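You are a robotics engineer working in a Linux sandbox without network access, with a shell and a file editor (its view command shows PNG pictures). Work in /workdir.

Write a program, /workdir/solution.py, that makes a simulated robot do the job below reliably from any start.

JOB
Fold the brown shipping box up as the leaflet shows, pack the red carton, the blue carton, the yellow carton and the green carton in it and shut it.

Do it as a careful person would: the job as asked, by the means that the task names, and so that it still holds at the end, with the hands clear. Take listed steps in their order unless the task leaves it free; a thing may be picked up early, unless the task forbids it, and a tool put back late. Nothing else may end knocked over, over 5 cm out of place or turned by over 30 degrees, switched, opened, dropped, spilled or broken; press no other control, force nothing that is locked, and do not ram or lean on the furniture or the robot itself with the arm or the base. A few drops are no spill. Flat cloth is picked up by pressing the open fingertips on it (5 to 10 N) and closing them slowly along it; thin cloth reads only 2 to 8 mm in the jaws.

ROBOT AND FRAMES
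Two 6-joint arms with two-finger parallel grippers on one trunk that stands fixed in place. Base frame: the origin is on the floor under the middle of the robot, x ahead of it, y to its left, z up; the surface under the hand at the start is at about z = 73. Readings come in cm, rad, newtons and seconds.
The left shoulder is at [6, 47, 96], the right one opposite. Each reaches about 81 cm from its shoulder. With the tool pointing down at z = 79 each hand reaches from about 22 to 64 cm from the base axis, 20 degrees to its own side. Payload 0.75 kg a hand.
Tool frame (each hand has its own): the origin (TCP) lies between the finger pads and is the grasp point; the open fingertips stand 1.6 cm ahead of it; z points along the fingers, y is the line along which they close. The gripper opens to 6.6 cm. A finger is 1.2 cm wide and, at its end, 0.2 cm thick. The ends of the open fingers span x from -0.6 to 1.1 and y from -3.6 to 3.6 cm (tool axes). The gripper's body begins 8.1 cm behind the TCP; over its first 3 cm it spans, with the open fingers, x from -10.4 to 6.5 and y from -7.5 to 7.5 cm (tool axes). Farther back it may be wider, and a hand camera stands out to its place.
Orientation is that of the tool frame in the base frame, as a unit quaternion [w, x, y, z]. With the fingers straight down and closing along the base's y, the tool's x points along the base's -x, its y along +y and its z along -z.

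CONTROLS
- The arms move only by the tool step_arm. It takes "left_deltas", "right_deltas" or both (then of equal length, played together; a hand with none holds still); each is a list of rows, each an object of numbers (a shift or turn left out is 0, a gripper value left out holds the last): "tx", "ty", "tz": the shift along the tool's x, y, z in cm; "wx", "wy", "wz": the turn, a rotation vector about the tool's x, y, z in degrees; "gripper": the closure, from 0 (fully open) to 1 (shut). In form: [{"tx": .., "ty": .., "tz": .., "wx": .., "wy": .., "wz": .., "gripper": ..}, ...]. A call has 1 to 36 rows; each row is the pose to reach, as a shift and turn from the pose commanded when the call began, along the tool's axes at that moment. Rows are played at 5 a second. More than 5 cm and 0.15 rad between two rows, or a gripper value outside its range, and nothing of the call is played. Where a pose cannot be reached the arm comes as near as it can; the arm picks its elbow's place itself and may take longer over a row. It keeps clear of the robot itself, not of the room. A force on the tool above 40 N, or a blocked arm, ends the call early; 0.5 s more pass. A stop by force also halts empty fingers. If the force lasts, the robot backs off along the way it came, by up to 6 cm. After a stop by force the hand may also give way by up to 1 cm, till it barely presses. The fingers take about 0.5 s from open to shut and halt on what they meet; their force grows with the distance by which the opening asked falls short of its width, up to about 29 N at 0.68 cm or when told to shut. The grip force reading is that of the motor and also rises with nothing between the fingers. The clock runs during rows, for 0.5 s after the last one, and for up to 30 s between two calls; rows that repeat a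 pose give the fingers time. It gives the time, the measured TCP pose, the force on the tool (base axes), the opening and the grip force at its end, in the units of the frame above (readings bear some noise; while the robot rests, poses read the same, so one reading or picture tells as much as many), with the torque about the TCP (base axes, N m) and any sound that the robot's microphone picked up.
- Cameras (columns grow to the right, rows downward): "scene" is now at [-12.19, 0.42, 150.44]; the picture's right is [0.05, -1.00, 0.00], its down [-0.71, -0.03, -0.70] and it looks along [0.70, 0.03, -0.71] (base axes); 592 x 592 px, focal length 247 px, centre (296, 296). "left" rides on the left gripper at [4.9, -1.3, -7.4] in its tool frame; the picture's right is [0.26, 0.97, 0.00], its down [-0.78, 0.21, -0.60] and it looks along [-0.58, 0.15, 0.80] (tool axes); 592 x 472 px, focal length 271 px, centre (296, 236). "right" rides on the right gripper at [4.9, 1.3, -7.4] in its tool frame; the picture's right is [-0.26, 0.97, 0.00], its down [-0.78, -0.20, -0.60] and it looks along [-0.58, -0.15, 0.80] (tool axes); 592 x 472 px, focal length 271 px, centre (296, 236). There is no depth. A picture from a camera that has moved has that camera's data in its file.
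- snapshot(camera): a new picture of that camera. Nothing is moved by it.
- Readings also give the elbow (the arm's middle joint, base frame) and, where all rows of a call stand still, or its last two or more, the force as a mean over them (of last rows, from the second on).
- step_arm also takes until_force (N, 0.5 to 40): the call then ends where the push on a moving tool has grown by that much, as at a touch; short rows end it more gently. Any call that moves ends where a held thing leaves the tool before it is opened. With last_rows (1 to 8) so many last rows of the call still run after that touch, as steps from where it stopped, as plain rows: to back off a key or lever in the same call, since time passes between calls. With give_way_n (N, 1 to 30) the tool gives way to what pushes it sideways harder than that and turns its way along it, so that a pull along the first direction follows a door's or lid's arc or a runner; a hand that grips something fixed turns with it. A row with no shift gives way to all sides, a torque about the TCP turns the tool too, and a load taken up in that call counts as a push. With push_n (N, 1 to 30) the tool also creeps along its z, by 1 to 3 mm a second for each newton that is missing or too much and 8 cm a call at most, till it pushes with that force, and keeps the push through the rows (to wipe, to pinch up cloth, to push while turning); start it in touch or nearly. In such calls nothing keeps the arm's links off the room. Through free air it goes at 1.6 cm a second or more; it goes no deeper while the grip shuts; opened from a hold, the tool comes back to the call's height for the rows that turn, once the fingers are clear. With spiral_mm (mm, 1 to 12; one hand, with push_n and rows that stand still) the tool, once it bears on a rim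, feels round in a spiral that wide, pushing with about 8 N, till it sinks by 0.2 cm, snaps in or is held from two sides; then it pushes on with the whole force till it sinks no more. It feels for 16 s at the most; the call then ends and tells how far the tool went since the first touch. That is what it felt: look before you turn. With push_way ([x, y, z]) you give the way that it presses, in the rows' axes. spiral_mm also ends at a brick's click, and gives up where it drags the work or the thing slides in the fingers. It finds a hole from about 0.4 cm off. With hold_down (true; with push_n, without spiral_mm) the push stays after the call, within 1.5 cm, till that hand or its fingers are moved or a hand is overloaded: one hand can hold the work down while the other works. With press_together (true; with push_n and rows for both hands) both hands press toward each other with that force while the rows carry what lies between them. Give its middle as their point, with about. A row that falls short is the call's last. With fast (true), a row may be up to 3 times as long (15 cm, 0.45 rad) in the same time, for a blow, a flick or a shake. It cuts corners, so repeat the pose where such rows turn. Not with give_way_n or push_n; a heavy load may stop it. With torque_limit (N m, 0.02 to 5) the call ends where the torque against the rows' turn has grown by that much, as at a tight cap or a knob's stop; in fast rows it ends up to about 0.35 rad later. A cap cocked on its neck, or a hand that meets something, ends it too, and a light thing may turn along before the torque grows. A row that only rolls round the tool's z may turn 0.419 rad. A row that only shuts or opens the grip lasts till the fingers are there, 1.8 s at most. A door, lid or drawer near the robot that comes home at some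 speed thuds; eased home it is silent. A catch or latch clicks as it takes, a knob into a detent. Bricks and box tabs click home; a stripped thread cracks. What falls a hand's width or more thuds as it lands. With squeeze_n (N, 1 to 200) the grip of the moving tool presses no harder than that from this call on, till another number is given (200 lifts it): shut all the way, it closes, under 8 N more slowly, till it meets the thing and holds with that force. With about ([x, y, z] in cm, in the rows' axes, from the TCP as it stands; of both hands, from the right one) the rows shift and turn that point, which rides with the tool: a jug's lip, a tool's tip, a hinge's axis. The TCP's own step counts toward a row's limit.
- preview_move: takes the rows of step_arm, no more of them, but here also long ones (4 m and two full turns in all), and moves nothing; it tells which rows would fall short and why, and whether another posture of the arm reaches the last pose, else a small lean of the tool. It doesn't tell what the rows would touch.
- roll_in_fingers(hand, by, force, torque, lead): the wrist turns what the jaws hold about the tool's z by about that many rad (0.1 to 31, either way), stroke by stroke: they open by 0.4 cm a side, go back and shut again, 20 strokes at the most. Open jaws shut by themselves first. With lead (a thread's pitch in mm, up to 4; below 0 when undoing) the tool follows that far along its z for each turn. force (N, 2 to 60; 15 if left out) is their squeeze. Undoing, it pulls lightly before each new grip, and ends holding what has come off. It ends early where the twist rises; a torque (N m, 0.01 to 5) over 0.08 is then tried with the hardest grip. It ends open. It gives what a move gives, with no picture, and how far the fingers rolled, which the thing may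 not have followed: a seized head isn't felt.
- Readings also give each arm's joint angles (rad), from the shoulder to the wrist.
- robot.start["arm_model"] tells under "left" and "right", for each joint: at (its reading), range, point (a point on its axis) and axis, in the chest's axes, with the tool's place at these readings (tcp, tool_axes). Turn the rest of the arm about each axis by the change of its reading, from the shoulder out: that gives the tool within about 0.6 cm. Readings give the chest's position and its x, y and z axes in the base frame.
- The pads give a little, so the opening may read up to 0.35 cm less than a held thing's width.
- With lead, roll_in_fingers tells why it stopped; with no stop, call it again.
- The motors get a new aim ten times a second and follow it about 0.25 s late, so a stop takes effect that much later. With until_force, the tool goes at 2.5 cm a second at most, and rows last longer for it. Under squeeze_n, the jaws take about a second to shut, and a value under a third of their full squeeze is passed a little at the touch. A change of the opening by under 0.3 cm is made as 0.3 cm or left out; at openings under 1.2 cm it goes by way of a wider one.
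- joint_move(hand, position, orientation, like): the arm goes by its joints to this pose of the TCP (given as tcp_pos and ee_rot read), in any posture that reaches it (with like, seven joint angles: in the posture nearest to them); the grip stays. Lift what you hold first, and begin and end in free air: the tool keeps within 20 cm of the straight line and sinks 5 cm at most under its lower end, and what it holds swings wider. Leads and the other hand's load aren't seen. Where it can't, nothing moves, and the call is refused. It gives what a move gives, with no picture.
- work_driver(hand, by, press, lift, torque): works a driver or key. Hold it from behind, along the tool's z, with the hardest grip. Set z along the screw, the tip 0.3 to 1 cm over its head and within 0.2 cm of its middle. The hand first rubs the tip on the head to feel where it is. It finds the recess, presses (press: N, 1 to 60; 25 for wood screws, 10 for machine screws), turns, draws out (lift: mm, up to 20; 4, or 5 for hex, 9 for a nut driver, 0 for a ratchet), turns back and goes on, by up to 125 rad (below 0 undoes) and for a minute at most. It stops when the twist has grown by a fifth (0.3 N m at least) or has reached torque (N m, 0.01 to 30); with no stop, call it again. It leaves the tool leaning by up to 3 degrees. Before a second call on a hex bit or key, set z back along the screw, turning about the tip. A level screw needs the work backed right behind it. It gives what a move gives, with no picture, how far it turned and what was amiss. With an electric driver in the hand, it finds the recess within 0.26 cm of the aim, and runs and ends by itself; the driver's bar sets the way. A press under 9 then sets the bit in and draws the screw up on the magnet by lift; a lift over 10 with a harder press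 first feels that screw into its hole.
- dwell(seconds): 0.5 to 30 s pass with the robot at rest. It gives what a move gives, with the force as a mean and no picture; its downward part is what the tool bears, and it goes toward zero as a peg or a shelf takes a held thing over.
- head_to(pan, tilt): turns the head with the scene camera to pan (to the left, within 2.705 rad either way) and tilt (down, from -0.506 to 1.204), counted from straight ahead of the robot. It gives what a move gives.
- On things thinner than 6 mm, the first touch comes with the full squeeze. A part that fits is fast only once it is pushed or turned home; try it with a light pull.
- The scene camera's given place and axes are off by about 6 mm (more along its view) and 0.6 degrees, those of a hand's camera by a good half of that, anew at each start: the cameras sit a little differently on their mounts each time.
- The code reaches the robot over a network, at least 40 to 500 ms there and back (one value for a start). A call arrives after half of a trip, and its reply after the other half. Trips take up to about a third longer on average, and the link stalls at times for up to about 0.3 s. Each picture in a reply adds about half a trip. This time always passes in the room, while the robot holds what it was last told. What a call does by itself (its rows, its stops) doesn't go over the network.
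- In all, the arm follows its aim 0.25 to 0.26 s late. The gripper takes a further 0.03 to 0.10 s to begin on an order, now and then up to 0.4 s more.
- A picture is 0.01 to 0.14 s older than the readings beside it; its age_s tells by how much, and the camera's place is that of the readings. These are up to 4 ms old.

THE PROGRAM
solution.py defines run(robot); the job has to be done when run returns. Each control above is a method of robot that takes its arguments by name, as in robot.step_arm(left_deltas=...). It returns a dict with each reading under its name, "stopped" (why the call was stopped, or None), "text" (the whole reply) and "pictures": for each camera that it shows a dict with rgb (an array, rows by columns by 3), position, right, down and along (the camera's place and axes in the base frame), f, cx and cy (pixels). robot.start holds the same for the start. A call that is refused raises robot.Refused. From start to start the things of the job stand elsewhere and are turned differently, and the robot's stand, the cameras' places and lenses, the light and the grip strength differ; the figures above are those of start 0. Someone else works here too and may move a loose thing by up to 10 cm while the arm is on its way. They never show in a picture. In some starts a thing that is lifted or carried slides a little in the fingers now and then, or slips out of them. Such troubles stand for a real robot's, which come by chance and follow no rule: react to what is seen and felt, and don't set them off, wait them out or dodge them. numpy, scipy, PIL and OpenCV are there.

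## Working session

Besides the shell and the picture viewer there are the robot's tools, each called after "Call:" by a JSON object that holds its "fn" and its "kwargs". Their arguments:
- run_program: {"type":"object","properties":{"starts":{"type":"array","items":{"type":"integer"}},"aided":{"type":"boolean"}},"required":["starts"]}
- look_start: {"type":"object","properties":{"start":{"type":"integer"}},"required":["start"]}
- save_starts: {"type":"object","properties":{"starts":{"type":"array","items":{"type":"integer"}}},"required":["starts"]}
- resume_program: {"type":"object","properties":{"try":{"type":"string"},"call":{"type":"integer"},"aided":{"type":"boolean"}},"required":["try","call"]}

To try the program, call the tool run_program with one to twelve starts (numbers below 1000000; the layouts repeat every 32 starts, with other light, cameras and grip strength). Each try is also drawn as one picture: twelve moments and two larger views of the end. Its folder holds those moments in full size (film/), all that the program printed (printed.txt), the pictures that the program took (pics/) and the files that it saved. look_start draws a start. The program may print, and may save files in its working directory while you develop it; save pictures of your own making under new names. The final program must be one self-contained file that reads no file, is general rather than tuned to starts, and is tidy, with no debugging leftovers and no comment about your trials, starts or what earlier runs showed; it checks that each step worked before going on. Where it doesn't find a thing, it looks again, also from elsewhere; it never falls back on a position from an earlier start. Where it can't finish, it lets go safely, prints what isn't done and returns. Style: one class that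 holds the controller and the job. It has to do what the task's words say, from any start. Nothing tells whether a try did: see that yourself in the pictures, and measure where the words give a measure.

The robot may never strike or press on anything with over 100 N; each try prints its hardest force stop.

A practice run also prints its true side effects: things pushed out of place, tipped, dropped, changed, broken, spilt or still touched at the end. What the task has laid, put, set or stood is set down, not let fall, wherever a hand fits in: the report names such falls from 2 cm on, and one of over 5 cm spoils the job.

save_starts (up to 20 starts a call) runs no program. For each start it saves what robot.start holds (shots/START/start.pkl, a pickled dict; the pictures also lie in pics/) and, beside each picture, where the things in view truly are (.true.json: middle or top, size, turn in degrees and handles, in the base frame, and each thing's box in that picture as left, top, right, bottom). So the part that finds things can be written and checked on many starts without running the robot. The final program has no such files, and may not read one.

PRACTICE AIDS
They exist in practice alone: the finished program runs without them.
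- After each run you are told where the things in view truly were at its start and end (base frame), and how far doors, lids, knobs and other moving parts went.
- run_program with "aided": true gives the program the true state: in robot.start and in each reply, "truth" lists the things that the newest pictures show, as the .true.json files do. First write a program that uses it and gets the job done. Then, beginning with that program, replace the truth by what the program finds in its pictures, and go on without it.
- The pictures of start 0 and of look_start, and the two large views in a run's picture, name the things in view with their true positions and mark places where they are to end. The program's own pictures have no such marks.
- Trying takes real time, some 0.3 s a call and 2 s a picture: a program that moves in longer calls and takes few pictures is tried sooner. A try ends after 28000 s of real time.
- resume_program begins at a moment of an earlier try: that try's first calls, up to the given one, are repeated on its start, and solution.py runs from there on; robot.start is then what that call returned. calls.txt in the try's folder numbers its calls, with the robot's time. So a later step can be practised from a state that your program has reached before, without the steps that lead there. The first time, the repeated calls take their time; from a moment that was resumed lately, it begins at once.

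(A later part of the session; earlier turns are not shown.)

```bash
cd /workdir && cat solution.py && cat vis0.py && ls runs && ls runs/022_start0
```

```text
import sys; sys.path.insert(0,'/workdir')
from dev import *
def run(robot):
    print(list(robot.start))
    d=Dev(robot); d.offset=CAL0; d.from_truth(); W=d.W; B=d.B
    try:
        h='left'
        def wait(n,t):
            o=[]
            for i in range(n):
                r=robot.dwell(seconds=t); d.take(r); o.append(f"{r['time']:.1f}:{d.truth['right side']['now']:.1f}/{r['left_finger_force']:.0f}")
            print('   ',*o)
        wait(3,4)
        d.sent[h]=d.read_pose(h)
        robot.step_arm(left_deltas=[dict(tz=-1,gripper=.2),dict(tz=-3,gripper=0),dict(tz=-6,gripper=0)]); 
        wait(3,2)
        d.reading=robot.step_arm(left_deltas=[dict(tz=-3,gripper=0)])
        d.sent[h]=d.read_pose(h); d.aim[h]=d.joints(h); d.gap[h]=6.6
        d.take(d.reading); d.from_truth(); B=d.B
        def at(th,r,beta=8,dz=0):
            a=np.radians(th); b=np.radians(beta); u=B@X
            e=u*np.cos(a)+Z*np.sin(a); n=Z*np.cos(a)-u*np.sin(a)
            y=u*np.cos(b)-Z*np.sin(b); z=-u*np.sin(b)-Z*np.cos(b)
            return (W(9.65,-4,.15+dz)+r*e-.15*n-3.3*y,frame(z,y),6.6)
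        Rr=frame(B@[0,-.8,-1],-B@X)
        d.move({'left':[at(0,5,5,dz=7)]})
        d.move({'right':[(W(3,6,7),Rr,4)]})
        d.move({'right':[(W(3,6,.4),Rr,4),(W(3,6,.4),Rr,4,-20*Z)],'left':[at(0,5,5,dz=1.2)]},step=1)
        last=15
        for top,t in ((70,0),(70,3),(90,0),(90,3),(110,0),(110,3),(130,0),(130,3)):
            d.move({'left':[at(a,3.9,5) for a in np.linspace(last,top,8)]},step=.6)
            if t: wait(1,10)
            last=max(15,top-55)
            d.move({'left':[at(a,3.9,5) for a in np.linspace(top,last,8)]},step=1)
        wait(4,15)
        d.snap('scene')
    finally: d.save()
from lib import *
import cv2
from scipy.ndimage import map_coordinates
HALF=[(0,-17.95),(3.5,-17.95),(3.7,-18.25),(6.8,-18.25),(7,-17.95),(9.05,-17.95),(9.3,-13.6),(10,-13.52),(13.2,-13.52),(14.22,-11.55),(14.25,-7.7),(14.43,-7.7),(14.43,7.9),(14.25,7.9),(14.25,11.4),(13.15,13.35),(9.8,13.35),(9.7,13.6),(10.6,14.3),(11.5,15.3),(12.3,16.6),(13,18.05),(13,26.1),(9.2,27.7),(8.6,28.3),(7.45,32.2),(0,32.2)]
def outline(half):
    P=np.array(half+[(-x,y) for x,y in half[::-1]],float)
    pts=[];nrm=[]
    for a,b in zip(P,np.roll(P,-1,0)):
        L=np.linalg.norm(b-a)
        if L<.6: continue
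        t=(b-a)/L
        for u in np.arange(.25,L-.2,.4): pts.append(a+t*u); nrm.append([t[1],-t[0]])
    return np.c_[pts,np.full(len(pts),.3)],np.c_[nrm,np.zeros(len(pts))]
def proj(P,C,R,pic):
    Q=(P-C)@R
    return np.c_[Q[:,0]/Q[:,2]*pic['f']+pic['cx']-.5,Q[:,1]/Q[:,2]*pic['f']+pic['cy']-.5],Q[:,2]
def card(rgb):
    f=cv2.GaussianBlur(rgb.astype(np.float32),(0,0),.8)
    s=f.sum(2)+30
    return (f[...,0]-f[...,1])/s,s
def fit(pic,C,R,pts,nrm,ranges=(45,35,25,15,10,6,4,3,3)):
    c,s=card(pic['rgb']); h,w=c.shape
    for rg in ranges:
        u,z=proj(pts,C,R,pic); u2,_=proj(pts+.01*np.cross(Z,nrm),C,R,pic); u3,_=proj(pts+.01*nrm,C,R,pic)
        t=u2-u; t/=np.linalg.norm(t,axis=1)[:,None]; n=np.c_[t[:,1],-t[:,0]]; n*=np.sign(((u3-u)*n).sum(1))[:,None]
        ok=(z>2)&(u[:,0]>3)&(u[:,0]<w-4)&(u[:,1]>3)&(u[:,1]<h-4)
        k=np.arange(-rg-4,rg+4.01,.5)
        S=u[ok,None]+k[None,:,None]*n[ok,None]
        cs=map_coordinates(c,[S[...,1],S[...,0]],order=1,mode='nearest'); ss=map_coordinates(s,[S[...,1],S[...,0]],order=1,mode='nearest')
        g=cs[:,6:-10]-cs[:,10:-6]
        good=(cs[:,:-16]>.035)&(cs[:,16:]<-.015)&(ss[:,16:]>130)
        g=g*good
        i=g.argmax(1); m=g.max(1)>.02; ar=np.arange(len(i)); ii=np.clip(i,1,g.shape[1]-2)
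        g0=cs[:,6:-10]-cs[:,10:-6]
        a,b,cc=g0[ar,ii-1],g0[ar,ii],g0[ar,ii+1]
        dd=k[8:-8][ii]+.5*np.clip(.5*(a-cc)/np.minimum(a-2*b+cc,-1e-6),-1,1)
        P=pts[ok][m]; N=n[ok][m]; tg=(u[ok]+dd[:,None]*n[ok])[m]
        if len(P)<10: return C,R,0,9
        for it in range(5):
            def res(x):
                return ((proj(P,C+x[:3],Rot.from_rotvec(x[3:]).as_matrix()@R,pic)[0]-tg)*N).sum(1)
            r=res(np.zeros(6)); J=np.array([(res(e*1e-5)-r)/1e-5 for e in np.eye(6)]).T
            wt=1/(1+(r/max(.6,rg/5))**2)
            x=-np.linalg.solve(J.T@(J*wt[:,None])+np.diag([1,1,1,200,200,200])*rg**2/4,J.T@(r*wt))
            C=C+x[:3]; R=Rot.from_rotvec(x[3:]).as_matrix()@R
    k=abs(r)<1.5; fit.last=(P[k],N[k],tg[k])
    return C,R,int(k.sum()),np.median(abs(r))
def campose(pic,c,B):
    R=np.column_stack([pic['right'],pic['down'],pic['along']]); U,_,V=np.linalg.svd(R)
    return B.T@(pic['position']-c),B.T@U@V
def rect(pic,C,R,k=30):
    xs=np.arange(-16,16,1/k); ys=np.arange(-20,34,1/k); gx,gy=np.meshgrid(xs,ys,indexing='ij')
    P=np.c_[gx.ravel(),gy.ravel(),np.full(gx.size,.3)]
    u,z=proj(P,C,R,pic); u[z<1]=-99
    u=u.reshape(*gx.shape,2).astype(np.float32)
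    return cv2.remap(pic['rgb'],u[...,0],u[...,1],cv2.INTER_LINEAR),z.reshape(gx.shape)
003_start0
004_start0
005_start0
005_start1
005_start12
006_start0
007_start0
008_start0
009_start0
010_start0
011_start0
012_start0
013_start0
014_start0
015_start0
016_start0
017_start0
018_start0
019_start0
020_start0
021_start0
022_start0
calls.txt
film
film.png
log.pkl
out.pkl
pics
printed.txt
solution.py
```

View /workdir/start0/pics/000_scene.png

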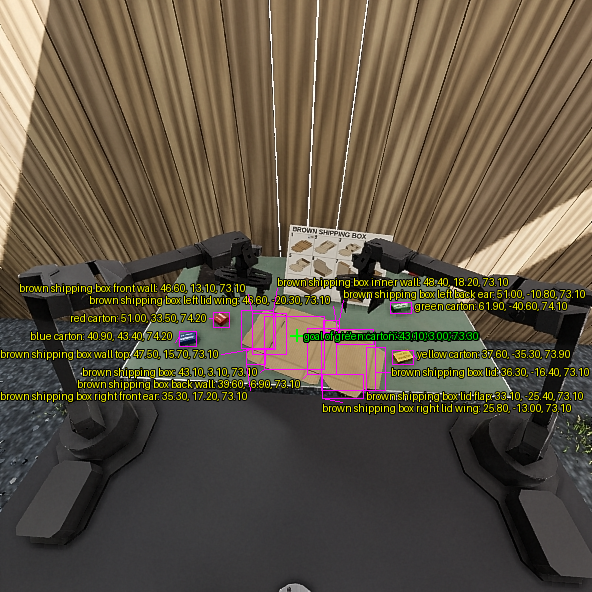

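```bash
cd /workdir && cat runs/013_start0/solution.py; cat runs/015_start0/solution.py; cat runs/015_start0/printed.txt | head -60; ls pics; python3 -c "
import json;print(json.dumps(json.load(open('shots/0/pics/000_scene.true.json')))[:5000])"
```

```text
import sys; sys.path.insert(0,'/workdir')
from dev import *
def run(robot):
    d=Dev(robot); d.offset=CAL0; d.from_truth(); W=d.W
    try:
        h='left'
        def pose(ph,gap,P,up=0,sq=0,out=0):
            a=np.radians(ph); u=d.B@U; y=u*np.cos(a)+Z*np.sin(a); z=u*np.sin(a)-Z*np.cos(a)
            zo=.3+gap*np.sin(a); th=np.arcsin(max(0,zo-.1)/L)
            return (W(*H)+u*(L*np.cos(th)+out)+Z*(zo+up)-y*gap/2,frame(z,y*sg),gap-sq,-P*Z)
        def attempt(P,sq,gs,swing,out=.4):
            d.verbose=False; d.from_truth()
            d.move({h:[pose(-2,6.6,0,3,out=out)]})
            d.move({h:[pose(-2,6.6,0,.4,out=out)]},step=1)
            d.move({h:[pose(-2,6.6,0,0,out=out),pose(-2,6.6,8,out=out),pose(-2,6.4,8)]},step=.2)
            d.verbose=True
            d.move({h:[pose(-1,gs[0],P,sq=sq/2),pose(0,gs[1],P,sq=sq)]},step=.2)
            d.move({h:[pose(3,gs[2],P,sq=sq),pose(9,gs[3],P,sq=sq),pose(35,gs[3],P,sq=sq)]},swing=swing)
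            d.snap('left')
            d.move({h:[pose(35,6.6,P,out=.8)]},step=.3)
            d.verbose=False
            d.move({h:[pose(0,6.6,0,5,out=1)]})
            d.snap('left'); print('after',d.tstr())
        U=X; H=(9.65,0,0); L=4.78; sg=1
        attempt(20,.4,(6.1,5.6,5.4,5.2),.11)
        if abs(d.truth['right side']['now'])<3: attempt(26,.6,(6.1,5.6,5.4,5.2),.11)
        U=-Y; H=(12,-7.8,0); L=5.72; sg=1
        attempt(14,.3,(6.3,6.1,6.0,6.0),.08,out=.3)
        d.snap('scene')
    finally: d.save()
import sys; sys.path.insert(0,'/workdir')
from dev import *
def run(robot):
    d=Dev(robot); d.offset=CAL0; d.from_truth(); W=d.W
    try:
        def drag(c1,yaw1):
            c0=d.c; y0=d.truth['box']['yaw']%360; pts={'left':[0,-10,.3],'right':[0,19,.3]}
            def at(u,up,P):
                B=rot(Z,y0+u*(yaw1-y0)); c=c0+u*(np.r_[c1,73]-c0)
                return {h:[(c+B@pts[h]+up*Z,frame(-Z,B@X*(1 if h=='left' else -1)),5,-P*Z)] for h in HANDS}
            d.move(at(0,3,0)); d.move(at(0,0,0),step=.6); d.move(at(0,-.1,20))
            d.move(at(.5,-.1,20),step=.8,swing=.04); d.move(at(1,-.1,20),step=2,swing=.1); d.move(at(1,0,0)); d.move(at(1,8,0))
            d.snap('scene'); d.from_truth()
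        drag([35,6],180)
        if abs(d.truth['box']['yaw'])<175: drag([35,6],180)
        d.go('right',[35,-30,90],DOWN)
        h='left'
        def pose(ph,gap,P,up=0,sq=0,out=0):
            a=np.radians(ph); u=d.B@U; y=u*np.cos(a)+Z*np.sin(a); z=u*np.sin(a)-Z*np.cos(a)
            zo=.3+gap*np.sin(a); th=np.arcsin(max(0,zo-.1)/L)
            return (W(*H)+u*(L*np.cos(th)+out)+Z*(zo+up)-y*gap/2,frame(z,y*sg),gap-sq,-P*Z)
        def inner(ph,gap,P,up=0,x=-.3):
            a=np.radians(ph); u=d.B@U; y=u*np.cos(a)+Z*np.sin(a); z=u*np.sin(a)-Z*np.cos(a)
            return (W(*H)+u*x+Z*(.3+up)+y*gap/2,frame(z,y*sg),gap,-P*Z)
        def attempt(P,sq,gs,swing,top,out=.4):
            d.verbose=False; d.from_truth()
            d.move({h:[pose(-2,6.6,0,7,out=out)]})
            d.move({h:[pose(-2,6.6,0,.4,out=out)]},step=1)
            d.move({h:[pose(-2,6.6,0,0,out=out),pose(-2,6.6,8,out=out),pose(-2,6.4,8)]},step=.2)
            d.verbose=True
            d.move({h:[pose(-1,gs[0],P,sq=sq/2),pose(0,gs[1],P,sq=sq),pose(3,gs[2],P,sq=sq),pose(9,gs[3],P,sq=sq),pose(25,gs[3],P,sq=sq),inner(top,4.6,12)]},swing=swing)
            d.snap('left')
            d.move({h:[inner(top,6.6,10)]},step=.3)
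            d.move({h:[inner(0,6.6,10)]})
            d.snap('left')
        U=X; H=(9.65,-3,0); L=4.78; sg=1
        attempt(20,.4,(6.1,5.6,5.4,5.2),.11,45)
        for g,ph in ((4.2,0),(3.4,5),(2.5,10),(1.5,10),(.4,10)):
            d.move({h:[inner(ph,g,12)]},step=.2)
        d.snap('left')
        d.move({h:[inner(10,4,8)]},step=.3); d.snap('left')
        for top in (20,30):
            d.move({h:[inner(10,.3,12),inner(top,0,12)]},step=.3);d.snap('left')
            d.move({h:[inner(top,4,8)]},step=.3); d.snap('left')
        d.move({h:[inner(0,3,3,x=-1.5),inner(0,3,0,8,x=-1.5)]},step=1)
        d.snap('scene')
        U=-X; H=(-9.65,-3,0); L=4.78; sg=-1
        attempt(20,.4,(6.1,5.6,5.4,5.2),.11,60)
        d.snap('scene')
    finally: d.save()
#1 L[ 0.02 -9.99  3.38] e[0.02 0.01 0.08] F[ 6. -3.  2.] w5.1/0 R[ 0.05 18.99  3.52] e[ 0.05 -0.01  0.22] F[-2. -2.  2.] w5.1/0 | [43.1, 3.1, 73.1] 161.0 t0 
#2 L[ 0.01 -9.96  0.44] e[0.01 0.05 0.14] F[ 5. -1.  1.] w5.1/0 R[ 0.05 19.11  0.45] e[0.05 0.1  0.15] F[-0.  1.  2.] w5.1/0 | [43.1, 3.1, 73.1] 161.0 t0 
#3 L[-0.09 -9.93  0.17] e[-0.09  0.07 -0.03] F[-2.  0. 18.] w5.0/0 R[-0.01 19.11  0.27] e[-0.01  0.11  0.07] F[-0. -2. 21.] w5.1/0 | [43.1, 3.1, 73.1] 161.0 t0 
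#4 L[  5.82 -10.38   0.22] e[-0.13 -0.47  0.02] F[-11.   1.   9.] w5.0/0 R[ 0.7  19.08  0.3 ] e[-0.46  0.4   0.1 ] F[-4. -3. 11.] w5.1/1 | [41.2, 4.0, 73.1] 165.0 t0 
#5 L[ 11.63 -10.13   0.21] e[-0.22 -0.57  0.01] F[-9. -2. 11.] w5.0/0 R[ 1.53 18.48  0.29] e[-0.89  0.62  0.09] F[-2. 11. 21.] w5.1/1 | [38.8, 5.4, 73.1] 170.0 t0 
#6 L[12.11 -9.63  0.32] e[ 0.25 -0.07  0.02] F[-1. -0. -3.] w5.1/0 R[ 2.27 17.8   0.5 ] e[-0.15 -0.06  0.2 ] F[ 3.  3. -2.] w5.1/0 | [38.4, 5.8, 73.2] 171.0 t0 
#7 L[11.87 -9.45  8.46] e[0.02 0.11 0.16] F[-0.  1. -3.] w5.1/0 R[ 2.4  17.79  8.26] e[-0.02 -0.07 -0.04] F[ 1.  1. -4.] w5.1/0 | [38.4, 5.8, 73.2] 171.0 t0 
#8 snap scene  [38.4, 5.8, 73.2] 171.0 t0 
#9 L[  0.12 -10.07   3.42] e[ 0.12 -0.07  0.12] F[ 4. -2.  1.] w5.1/0 R[-0.02 19.04  3.4 ] e[-0.02  0.04  0.1 ] F[-0.  0.  2.] w5.1/0 | [38.4, 5.8, 73.2] 171.0 t0 
#10 L[  0.09 -10.11   0.36] e[ 0.09 -0.1   0.06] F[ 5. -3.  2.] w5.1/0 R[-0.19 19.05  0.47] e[-0.19  0.04  0.17] F[ 0. -0.  2.] w5.1/0 | [38.4, 5.8, 73.2] 171.0 t0 
#11 L[  0.02 -10.12   0.17] e[ 0.02 -0.12 -0.03] F[ 2. -2. 21.] w5.1/0 R[-0.16 19.09  0.32] e[-0.16  0.09  0.12] F[-1. -2. 20.] w5.1/0 | [38.4, 5.8, 73.1] 171.0 t0 
#12 L[  2.16 -10.22   0.21] e[-0.32 -0.42  0.01] F[-10.   2.   9.] w5.0/0 R[-0.04 19.23  0.3 ] e[-0.24  0.12  0.1 ] F[-2. -2. 11.] w5.1/0 | [37.7, 5.9, 73.2] 172.0 t0 
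#13 L[  4.58 -10.07   0.28] e[-0.37 -0.52  0.08] F[-9. -0.  9.] w5.0/0 R[ 0.18 19.38  0.31] e[-0.24  0.28  0.11] F[-5. -4. 10.] w5.1/1 | [36.8, 5.9, 73.2] 174.0 t0 
#14 L[ 5.11 -9.66  0.32] e[ 0.15 -0.12  0.02] F[-3.  2. -4.] w5.1/0 R[ 0.48 19.36  0.36] e[0.07 0.26 0.06] F[-2. -1. -3.] w5.1/0 | [36.6, 5.9, 73.2] 174.0 t0 
#15 L[ 4.99 -9.51  8.47] e[0.04 0.04 0.17] F[ 1. -0. -2.] w5.1/0 R[ 0.4  19.06  8.37] e[-0.01 -0.04  0.07] F[ 1.  1. -2.] w5.1/0 | [36.6, 5.9, 73.2] 174.0 t0 
#16 snap scene  [36.6, 5.9, 73.2] 174.0 t0 
#17 R[-2.26 35.78 17.33] e[-0.1  -0.09  0.33] F[-4. -3. -1.] w5.1/0 | [36.6, 5.9, 73.2] 174.0 t0 
  !! 20  ["left hand out of reach, approached as far as the arm can: row 4 (row 4: the arm would meet the robot's body; short by 0.4 cm and 0.017 rad)"]
#21 L[11.   -3.1   2.05] e[ 0.02 -0.1   0.12] F[ 9. -8. 25.] w4.7/2 | [37.0, 5.8, 73.1] 174.0 t0 sR=51 fw=1
#22 snap left  [37.0, 5.8, 73.1] 174.0 t0 sR=51 fw=1
#23 L[11.54 -3.08  2.6 ] e[-0.15 -0.08 -0.04] F[-4.  2. 12.] w6.4/0 | [37.1, 5.8, 73.1] 174.0 t0 sR=22 fw=1
  !! 24  ["left hand out of reach, approached as far as the arm can: row 8 (row 8: the arm would meet the robot's body; short by 0.3 cm and 0.07 rad)"]
#24 L[12.48 -3.02  0.49] e[-0.17 -0.02  0.19] F[-3.  7.  7.] w6.6/0 | [37.1, 5.8, 73.1] 174.0 t0 sR=22 fw=1
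#25 snap left  [37.1, 5.8, 73.1] 174.0 t0 sR=22 fw=1
  !! 26  ["left hand out of reach, approached as far as the arm can: row 4 (row 4: the arm would meet the robot's body; short by 0.5 cm and 0.017 rad)"]
#26 L[12.4  -3.34  0.42] e[ 0.95 -0.34  0.12] F[-2.  5.  3.] w5.0/0 | [36.6, 6.2, 73.1] 174.0 t0 sR=22
#27 L[11.8  -3.33  0.65] e[ 0.75 -0.33  0.2 ] F[ 9. -6. 20.] w3.9/13 | [37.0, 6.1, 73.1] 174.0 t0 sR=28
#28 L[11.25 -3.15  1.08] e[ 0.67 -0.15  0.56] F[10. -7. 23.] w3.4/25 | [37.6, 5.7, 73.1] 174.0 t0 sR=36
#29 L[10.88 -3.01  1.09] e[ 0.79 -0.01  0.66] F[11. -5. 20.] w3.4/25 | [38.0, 5.5, 73.1] 174.0 t0 sR=36
#30 L[10.39 -3.05  1.06] e[ 0.85 -0.05  0.72] F[12. -5. 24.] w3.4/25 | [38.4, 5.3, 73.1] 173.0 t0 sR=35
#31 snap left  [38.4, 5.3, 73.1] 173.0 t0 sR=35
#32 L[11.37 -3.48  0.83] e[ 0.05 -0.48  0.19] F[-5.  5.  3.] w4.0/0 | [38.0, 5.8, 73.2] 174.0 t0 sR=13
#33 snap left  [38.0, 5.8, 73.2] 174.0 t0 sR=13
#34 L[10.3  -3.45  0.28] e[ 0.95 -0.45 -0.02] F[10. -7. 18.] w0.0/22 | [38.0, 5.8, 74.5] 174.0 t8 sR=8 fw=1 bw=2
#35 snap left  [38.0, 5.8, 74.5] 174.0 t8 sR=8 fw=1 bw=2
#36 L[11.36 -3.29  1.01] e[ 0.13 -0.29  0.03] F[-6.  6.  2.] w4.0/0 | [38.8, 5.4, 74.3] 173.0 t7 sR=7 fw=1 bw=2 wR=2
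#37 snap left  [38.8, 5.4, 74.3] 173.0 t7 sR=7 fw=1 bw=2 wR=2
#38 L[10.19 -3.46  0.3 ] e[ 0.84 -0.46 -0.  ] F[ 9. -8. 17.] w0.0/22 | [38.3, 5.7, 74.1] 174.0 t6 sR=6 fw=1 bw=1 wR=2
#39 snap left  [38.3, 5.7, 74.1] 174.0 t6 sR=6 fw=1 bw=1 wR=2
#40 L[11.27 -3.14  1.37] e[ 0.19 -0.14  0.07] F[-7.  6.  4.] w3.9/0 | [38.9, 5.4, 74.0] 174.0 t5 sR=5 fw=1 bw=1 wR=2
#41 snap left  [38.9, 5.4, 74.0] 174.0 t5 sR=5 fw=1 bw=1 wR=2
#42 L[ 9.93 -3.54  8.3 ] e[ 0.28 -0.54 -0.  ] F[ 1. -0. -3.] w2.9/0 | [39.7, 4.9, 73.1] 170.0 t0 sR=14 wR=2
#43 snap scene  [39.7, 4.9, 73.1] 170.0 t0 sR=14 wR=2
Traceback (most recent call last):
  File "solution.py", line 48, in run
    attempt(20,.4,(6.1,5.6,5.4,5.2),.11,60)
    ~~~~~~~^^^^^^^^^^^^^^^^^^^^^^^^^^^^^^^^
  File "solution.py", line 27, in attempt
    d.move({h:[pose(-2,6.6,0,7,out=out)]})
    ~~~~~~^^^^^^^^^^^^^^^^^^^^^^^^^^^^^^^^
  File "/workdir/core.py", line 177, in move
    return self.play(self.plan(goals, step, swing), **options)
                     ~~~~~~~~~^^^^^^^^^^^^^^^^^^^^
  File "/workdir/core.py", line 138, in plan
    raise Failure(f"the {h} hand cannot reach {np.round(p0 + u * (p1 - p0), 1)} {q[h]}")
core.Failure: the left hand cannot reach [49.6  6.2 80.3] [0.75 1.19 0.3  0.02 1.64 2.15]
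a.png
all0.png
all1.png
b.png
mosaic.png
{"time_s": 0.0, "things": [{"name": "brown shipping box", "centre": [43.1, 3.1, 73.1], "size": [19.3, 16.3, 0.3], "yaw": 161.0, "tilt": 0, "foot_top_z": [73.0, 73.3], "box": [264, 316, 324, 369]}, {"name": "red carton", "centre": [51.0, 33.5, 74.2], "size": [4.4, 4.4, 2.4], "yaw": -124.0, "tilt": 0, "foot_top_z": [73.0, 75.4], "box": [213, 312, 229, 327]}, {"name": "brown shipping box inside", "top": [43.1, 3.0, 73.3], "size": [16.6, 12.6], "yaw": 161.0}, {"name": "blue carton", "centre": [40.9, 43.4, 74.2], "size": [5.6, 3.8, 2.4], "yaw": 110.0, "tilt": 0, "foot_top_z": [73.0, 75.4], "box": [179, 331, 196, 346]}, {"name": "yellow carton", "centre": [37.6, -35.3, 73.9], "size": [6.0, 3.4, 1.8], "yaw": 110.0, "tilt": 0, "foot_top_z": [73.0, 74.8], "box": [392, 350, 413, 364]}, {"name": "green carton", "centre": [61.9, -40.6, 74.1], "size": [7.8, 2.8, 2.2], "yaw": -74.0, "tilt": 0, "foot_top_z": [73.0, 75.2], "box": [390, 302, 411, 313]}, {"name": "brown shipping box lid", "centre": [36.3, -16.4, 73.1], "moves": "turns", "axis": [-0.94, 0.33, 0.0], "pivot": [38.8, -9.1, 73.1], "now": 0.0, "shut_open": [90.0, 0.0], "box": [321, 333, 375, 390]}, {"name": "brown shipping box back wall", "centre": [39.6, -6.9, 73.1], "moves": "turns", "axis": [-0.94, 0.33, 0.0], "pivot": [40.4, -4.6, 73.1], "now": -0.0, "shut_open": [90.0, 0.0], "box": [307, 328, 336, 374]}, {"name": "brown shipping box left lid wing", "centre": [46.6, -20.3, 73.1], "handles": [[47.6, -21.8, 73.1]], "moves": "turns", "axis": [-0.33, -0.94, 0.0], "pivot": [45.0, -19.4, 73.1], "now": 0.0, "shut_open": [90.0, 0.0], "box": [337, 329, 373, 344]}, {"name": "brown shipping box right front ear", "centre": [35.3, 17.2, 73.1], "handles": [[36.4, 19.2, 73.1]], "moves": "turns", "axis":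 [0.94, -0.33, 0.0], "pivot": [34.3, 14.5, 73.1], "now": -0.0, "shut_open": [90.0, 0.0], "box": [246, 349, 265, 364]}, {"name": "brown shipping box lid flap", "centre": [33.1, -25.4, 73.1], "handles": [[32.7, -26.6, 73.1]], "moves": "turns", "axis": [-0.94, 0.33, 0.0], "pivot": [33.8, -23.6, 73.1], "now": 0.0, "shut_open": [90.0, 0.0], "box": [366, 347, 385, 390]}, {"name": "brown shipping box left back ear", "centre": [51.0, -10.8, 73.1], "handles": [[49.4, -12.4, 73.1]], "moves": "turns", "axis": [-0.94, 0.33, 0.0], "pivot": [52.0, -8.3, 73.1], "now": 0.0, "shut_open": [90.0, 0.0], "box": [323, 320, 339, 332]}, {"name": "brown shipping box right lid wing", "centre": [25.8, -13.0, 73.1], "handles": [[24.1, -13.6, 73.1]], "moves": "turns", "axis": [0.33, 0.94, 0.0], "pivot": [27.6, -13.3, 73.1], "now": 0.0, "shut_open": [90.0, 0.0], "box": [322, 374, 363, 398]}, {"name": "brown shipping box wall top", "centre": [47.5, 15.7, 73.1], "moves": "turns", "axis": [0.94, -0.33, 0.0], "pivot": [47.4, 15.3, 73.1], "now": -0.0, "shut_open": [90.0, 0.0], "box": [252, 313, 275, 349]}, {"name": "brown shipping box front wall", "centre": [46.6, 13.1, 73.1], "moves": "turns", "axis": [0.94, -0.33, 0.0], "pivot": [45.8, 10.8, 73.1], "now": -0.0, "shut_open": [90.0, 0.0], "box": [252, 313, 286, 354]}, {"name": "brown shipping box inner wall", "centre": [48.4, 18.2, 73.1], "handles": [[48.9, 19.7, 73.1]], "moves": "turns", "axis": [0.94, -0.33, 0.0], "pivot": [47.6, 16.0, 73.1], "now": -0.0, "shut_open": [90.0, 0.0], "box": [241, 310, 273, 348]}]}
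```

```bash
cd /workdir && cat runs/019_start0/solution.py; cut -c1-230 runs/019_start0/printed.txt | head -50; cat runs/017_start0/solution.py;  cut -c1-200 runs/017_start0/printed.txt | head -60
```

```text
import sys; sys.path.insert(0,'/workdir')
from dev import *
def run(robot):
    d=Dev(robot); d.offset=CAL0; d.from_truth(); W=d.W; B=d.B
    try:
        def at(th,r,beta=8,along=0,tang=0,down=0,dz=0):
            a=np.radians(th); b=np.radians(beta); u=B@X
            e=u*np.cos(a)+Z*np.sin(a); n=Z*np.cos(a)-u*np.sin(a)
            y=u*np.cos(b)-Z*np.sin(b); z=-u*np.sin(b)-Z*np.cos(b)
            return (W(9.65,-4,.15+dz)+r*e-.15*n-3.3*y,frame(z,-y),6.6,-along*e+tang*n-down*Z)
        Rr=frame(B@[0,-.8,-1],-B@X)
        d.move({'right':[(W(3,6,5),Rr,4)],'left':[at(0,5.6,dz=4)]})
        d.move({'right':[(W(3,6,.6),Rr,4),(W(3,6,.6),Rr,4,-20*Z)],'left':[at(0,5.6,dz=.1),at(0,5.6,down=4)]},step=1)
        d.move({'left':[at(0,4.78,down=4),at(0,4.75,down=3,along=12)]},step=.3)
        d.move({'left':[at(a,4.7,along=12,tang=min(4,a/5)) for a in (3,10,20)]},step=.4)
        d.move({'left':[at(a,4.7,along=10,tang=4) for a in (30,40,50)]},step=.4)
        d.move({'left':[at(50,6.5),at(20,6.5),at(3,6)]},step=1)
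        d.snap('scene')
        last=10
        for top in (60,75,90,105,120,135,150):
            be=lambda a: np.clip(45-a,8,25)
            d.move({'left':[at(a,3.9,be(a)) for a in np.linspace(last,top,8)]},step=.6)
            last=max(15,top-65)
            d.move({'left':[at(a,3.9,be(a)) for a in np.linspace(top,last,8)]},step=1)
        for i in range(3):
            r=robot.dwell(seconds=20); d.take(r); print(d.tstr())
        d.snap('scene')
    finally: d.save()
#1 R[3.08 6.21 5.04] e[0.08 0.21 0.04] F[-1. -0.  2.] w4.0/0 L[12.12 -4.18  4.42] e[ 0.14 -0.18 -0.04] F[ 0. -1.  2.] w6.6/0 | [43.1, 3.1, 73.1] 161.0 t0 
#2 R[3.12 6.24 0.3 ] e[ 0.12  0.24 -0.3 ] F[ 1.  3. 21.] w4.0/0 L[11.98 -4.1   0.46] e[-0.  -0.1 -0. ] F[1. 0. 8.] w6.6/0 | [43.2, 3.1, 73.1] 161.0 t0 
#3 L[10.46 -4.34  0.53] e[-0.67 -0.34  0.08] F[11. -4.  2.] w6.6/0 | [43.8, 2.7, 73.1] 159.0 t0 
#4 L[ 9.12 -4.05  3.03] e[-1.73 -0.05  0.95] F[-0. -0. -3.] w6.6/0 | [44.0, 2.6, 73.1] 158.0 t0 
#5 L[ 8.49 -4.3   4.48] e[-1.03 -0.3   0.37] F[ 0. -1. -2.] w6.6/0 | [44.0, 2.6, 73.1] 158.0 t0 
#6 L[12.03 -4.01  1.09] e[-0.35 -0.01  0.32] F[ 3. -3.  2.] w6.6/0 | [44.0, 2.6, 73.1] 158.0 t0 
#7 snap scene  [44.0, 2.6, 73.1] 158.0 t0 
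#8 L[ 8.32 -3.99  4.05] e[-0.15  0.02  0.14] F[ 4. -3.  1.] w6.6/0 | [44.0, 2.6, 73.1] 158.0 t0 
#9 L[10.43 -4.29  2.28] e[-0.03 -0.29 -0.13] F[-1.  1.  1.] w6.6/0 | [44.0, 2.6, 73.1] 158.0 t0 
#10 L[ 7.39 -3.91  4.55] e[-0.15  0.09  0.21] F[ 5. -3.  1.] w6.6/0 | [44.0, 2.6, 73.1] 158.0 t0 
#11 L[10.32 -4.05  2.58] e[-0.14 -0.05  0.17] F[-3.  3. -4.] w6.6/0 | [44.0, 2.6, 73.1] 158.0 t0 
#12 L[ 6.46 -4.04  4.57] e[-0.08 -0.03  0.06] F[ 6. -3.  2.] w6.6/0 | [44.0, 2.6, 73.1] 158.0 t0 
#13 L[10.05 -4.1   2.88] e[-0.1  -0.1   0.09] F[-5.  3. -3.] w6.6/0 | [44.0, 2.6, 73.1] 158.0 t0 
#14 L[ 5.48 -4.03  4.56] e[-0.04 -0.03  0.14] F[ 6. -3.  1.] w6.6/0 | [44.0, 2.6, 73.1] 158.0 t0 
#15 L[ 9.4  -4.13  2.92] e[-0.07 -0.13 -0.08] F[-5.  3. -1.] w6.6/0 | [44.0, 2.6, 73.1] 158.0 t0 
#16 L[ 4.52 -4.06  4.22] e[-0.04 -0.06  0.16] F[ 5. -3.  2.] w6.6/0 | [44.0, 2.6, 73.1] 158.0 t0 
#17 L[ 8.84 -4.08  3.59] e[ 0.1  -0.08 -0.13] F[-6.  3. -2.] w6.6/0 | [44.0, 2.6, 73.1] 158.0 t0 
#18 L[ 3.57 -3.95  3.6 ] e[-0.17  0.05  0.13] F[ 6. -3.  0.] w6.6/0 | [44.0, 2.6, 73.1] 158.0 t0 
#19 L[ 7.76 -4.13  4.14] e[-0.09 -0.13 -0.08] F[-4.  3. -4.] w6.6/0 | [44.0, 2.6, 73.1] 158.0 t0 
#20 L[ 3.08 -4.11  2.91] e[-0.   -0.11  0.22] F[ 6. -2.  2.] w6.6/0 | [44.0, 2.6, 73.1] 158.0 t0 
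#21 L[ 6.86 -4.09  4.41] e[-0.01 -0.09 -0.07] F[-6.  3. -2.] w6.6/0 | [44.0, 2.6, 73.1] 158.0 t0 
[44.0, 2.6, 73.1] 158.0 t0 
[44.0, 2.6, 73.1] 158.0 t0 
[44.0, 2.6, 73.1] 158.0 t0 
#22 snap scene  [44.0, 2.6, 73.1] 158.0 t0 
import sys; sys.path.insert(0,'/workdir')
from dev import *
def run(robot):
    d=Dev(robot); d.offset=CAL0; d.from_truth(); W=d.W
    try:
        h='left'
        def pose(ph,gap,P,up=0,sq=0,out=0):
            a=np.radians(ph); u=d.B@U; y=u*np.cos(a)+Z*np.sin(a); z=u*np.sin(a)-Z*np.cos(a)
            zo=.3+gap*np.sin(a); th=np.arcsin(max(0,zo-.1)/L)
            return (W(*H)+u*(L*np.cos(th)+out)+Z*(zo+up)-y*gap/2,frame(z,y*sg),gap-sq,-P*Z)
        def attempt(P,sq,gs,tilt,swing=.11,out=.3):
            d.verbose=False; d.from_truth(); print('---',P,sq,gs,tilt)
            g=gs[0]+out+.1
            d.move({h:[pose(tilt,g,0,3,out=out)]})
            d.move({h:[pose(tilt,g,0,.4,out=out)]},step=1)
            d.move({h:[pose(tilt,g,0,0,out=out),pose(tilt,g,P/2,out=out)]},step=.2)
            d.move({h:[pose(tilt,gs[0],P,sq=sq/2)]},step=.2)
            d.verbose=True
            d.move({h:[pose(0,gs[1],P,sq=sq),pose(6,gs[2],P,sq=sq),pose(12,gs[2],P,sq=sq)]},swing=swing)
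            o=[]
            for i in range(7):
                r=robot.dwell(seconds=.5); d.take(r); o.append(f"{r['time']:.1f}:{d.truth['right side']['now']:.1f}/{r['left_finger_force']:.0f}")
            print('   ',*o)
            d.verbose=False
            d.move({h:[pose(12,6.6,0,1,out=.8),pose(0,6.6,0,3,out=.8)]})
            d.snap('left'); print('    after',d.tstr())
        U=X; H=(9.65,-3,0); L=4.78; sg=-1
        attempt(10,.3,(5.9,5.6,5.5),-1.5)
        attempt(14,.3,(5.9,5.6,5.5),-1.5)
        attempt(14,.6,(5.9,5.6,5.5),-1.5)
        attempt(18,.6,(5.9,5.6,5.5),-1.5)
        attempt(14,.6,(5.9,5.6,5.5),-3.5)
        attempt(14,.6,(5.9,5.6,5.5),0)
        sg=1
        attempt(14,.6,(5.9,5.6,5.5),-1.5)
    finally: d.save()
--- 10 0.3 (5.9, 5.6, 5.5) -1.5
#5 L[11.51 -2.96  0.77] e[-0.04  0.04 -0.1 ] F[ 6. -3.  9.] w5.2/0 | [43.4, 3.0, 73.1] 160.0 t0 
    11.6:0.0/0 12.8:0.0/0 14.2:0.0/0 15.6:0.0/0 16.9:0.0/0 18.2:0.0/0 19.6:0.0/0
    after [43.7, 2.8, 73.1] 160.0 t0 
--- 14 0.3 (5.9, 5.6, 5.5) -1.5
#12 L[11.57 -3.02  0.77] e[ 0.02 -0.02 -0.1 ] F[ 6. -3. 14.] w5.1/0 | [44.0, 2.6, 73.1] 160.0 t0 
    30.4:0.0/0 31.7:0.0/0 33.0:0.0/0 34.2:0.0/0 35.6:0.0/0 36.9:0.0/0 38.2:0.0/0
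    after [44.3, 2.5, 73.1] 160.0 t0 
--- 14 0.6 (5.9, 5.6, 5.5) -1.5
#19 L[11.58 -3.07  0.68] e[ 0.03 -0.07 -0.19] F[ 4. -2. 12.] w4.9/0 | [44.6, 2.4, 73.1] 160.0 t0 
    49.3:0.0/0 50.5:0.0/0 51.8:0.0/0 53.2:0.0/0 54.5:0.0/0 55.8:0.0/0 57.1:0.0/0
    after [45.1, 2.1, 73.1] 160.0 t0 
--- 18 0.6 (5.9, 5.6, 5.5) -1.5
#26 L[11.68 -3.07  0.65] e[ 0.13 -0.07 -0.22] F[ 7. -2. 18.] w4.9/0 | [45.4, 2.0, 73.1] 159.0 t0 
    68.8:0.0/0 70.1:0.0/0 71.4:0.0/0 72.7:0.0/0 74.0:0.0/0 75.5:0.0/0 76.8:0.0/0
    after [45.8, 1.8, 73.1] 159.0 t0 
--- 14 0.6 (5.9, 5.6, 5.5) -3.5
#33 L[11.7  -2.94  0.73] e[ 0.16  0.06 -0.14] F[ 7. -1. 13.] w4.9/0 | [46.2, 1.6, 73.1] 159.0 t0 
    87.6:0.0/0 88.9:0.0/0 90.3:0.0/0 91.6:0.0/0 93.1:0.0/0 94.4:0.0/0 95.8:0.0/0
    after [46.6, 1.5, 73.2] 159.0 t0 
--- 14 0.6 (5.9, 5.6, 5.5) 0
#40 L[11.69 -3.2   0.73] e[ 0.15 -0.2  -0.14] F[ 8. -4. 14.] w4.8/0 | [46.9, 1.4, 73.1] 159.0 t0 
    106.7:0.0/0 108.0:0.0/0 109.3:0.0/0 110.6:0.0/0 111.9:0.0/0 113.2:0.0/0 114.5:0.0/0
    after [47.4, 1.0, 73.1] 158.0 t0 
--- 14 0.6 (5.9, 5.6, 5.5) -1.5
#47 L[11.56 -3.17  0.75] e[ 0.02 -0.17 -0.12] F[ 8. -4. 14.] w5.2/8 | [47.8, 0.7, 73.1] 158.0 t0 sR=16
    132.3:16.1/8 133.6:16.1/7 134.9:16.1/8 136.3:16.1/7 137.6:16.1/8 138.9:16.1/8 140.2:16.1/8
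    after [48.1, 0.6, 73.1] 158.0 t0 sR=3
```

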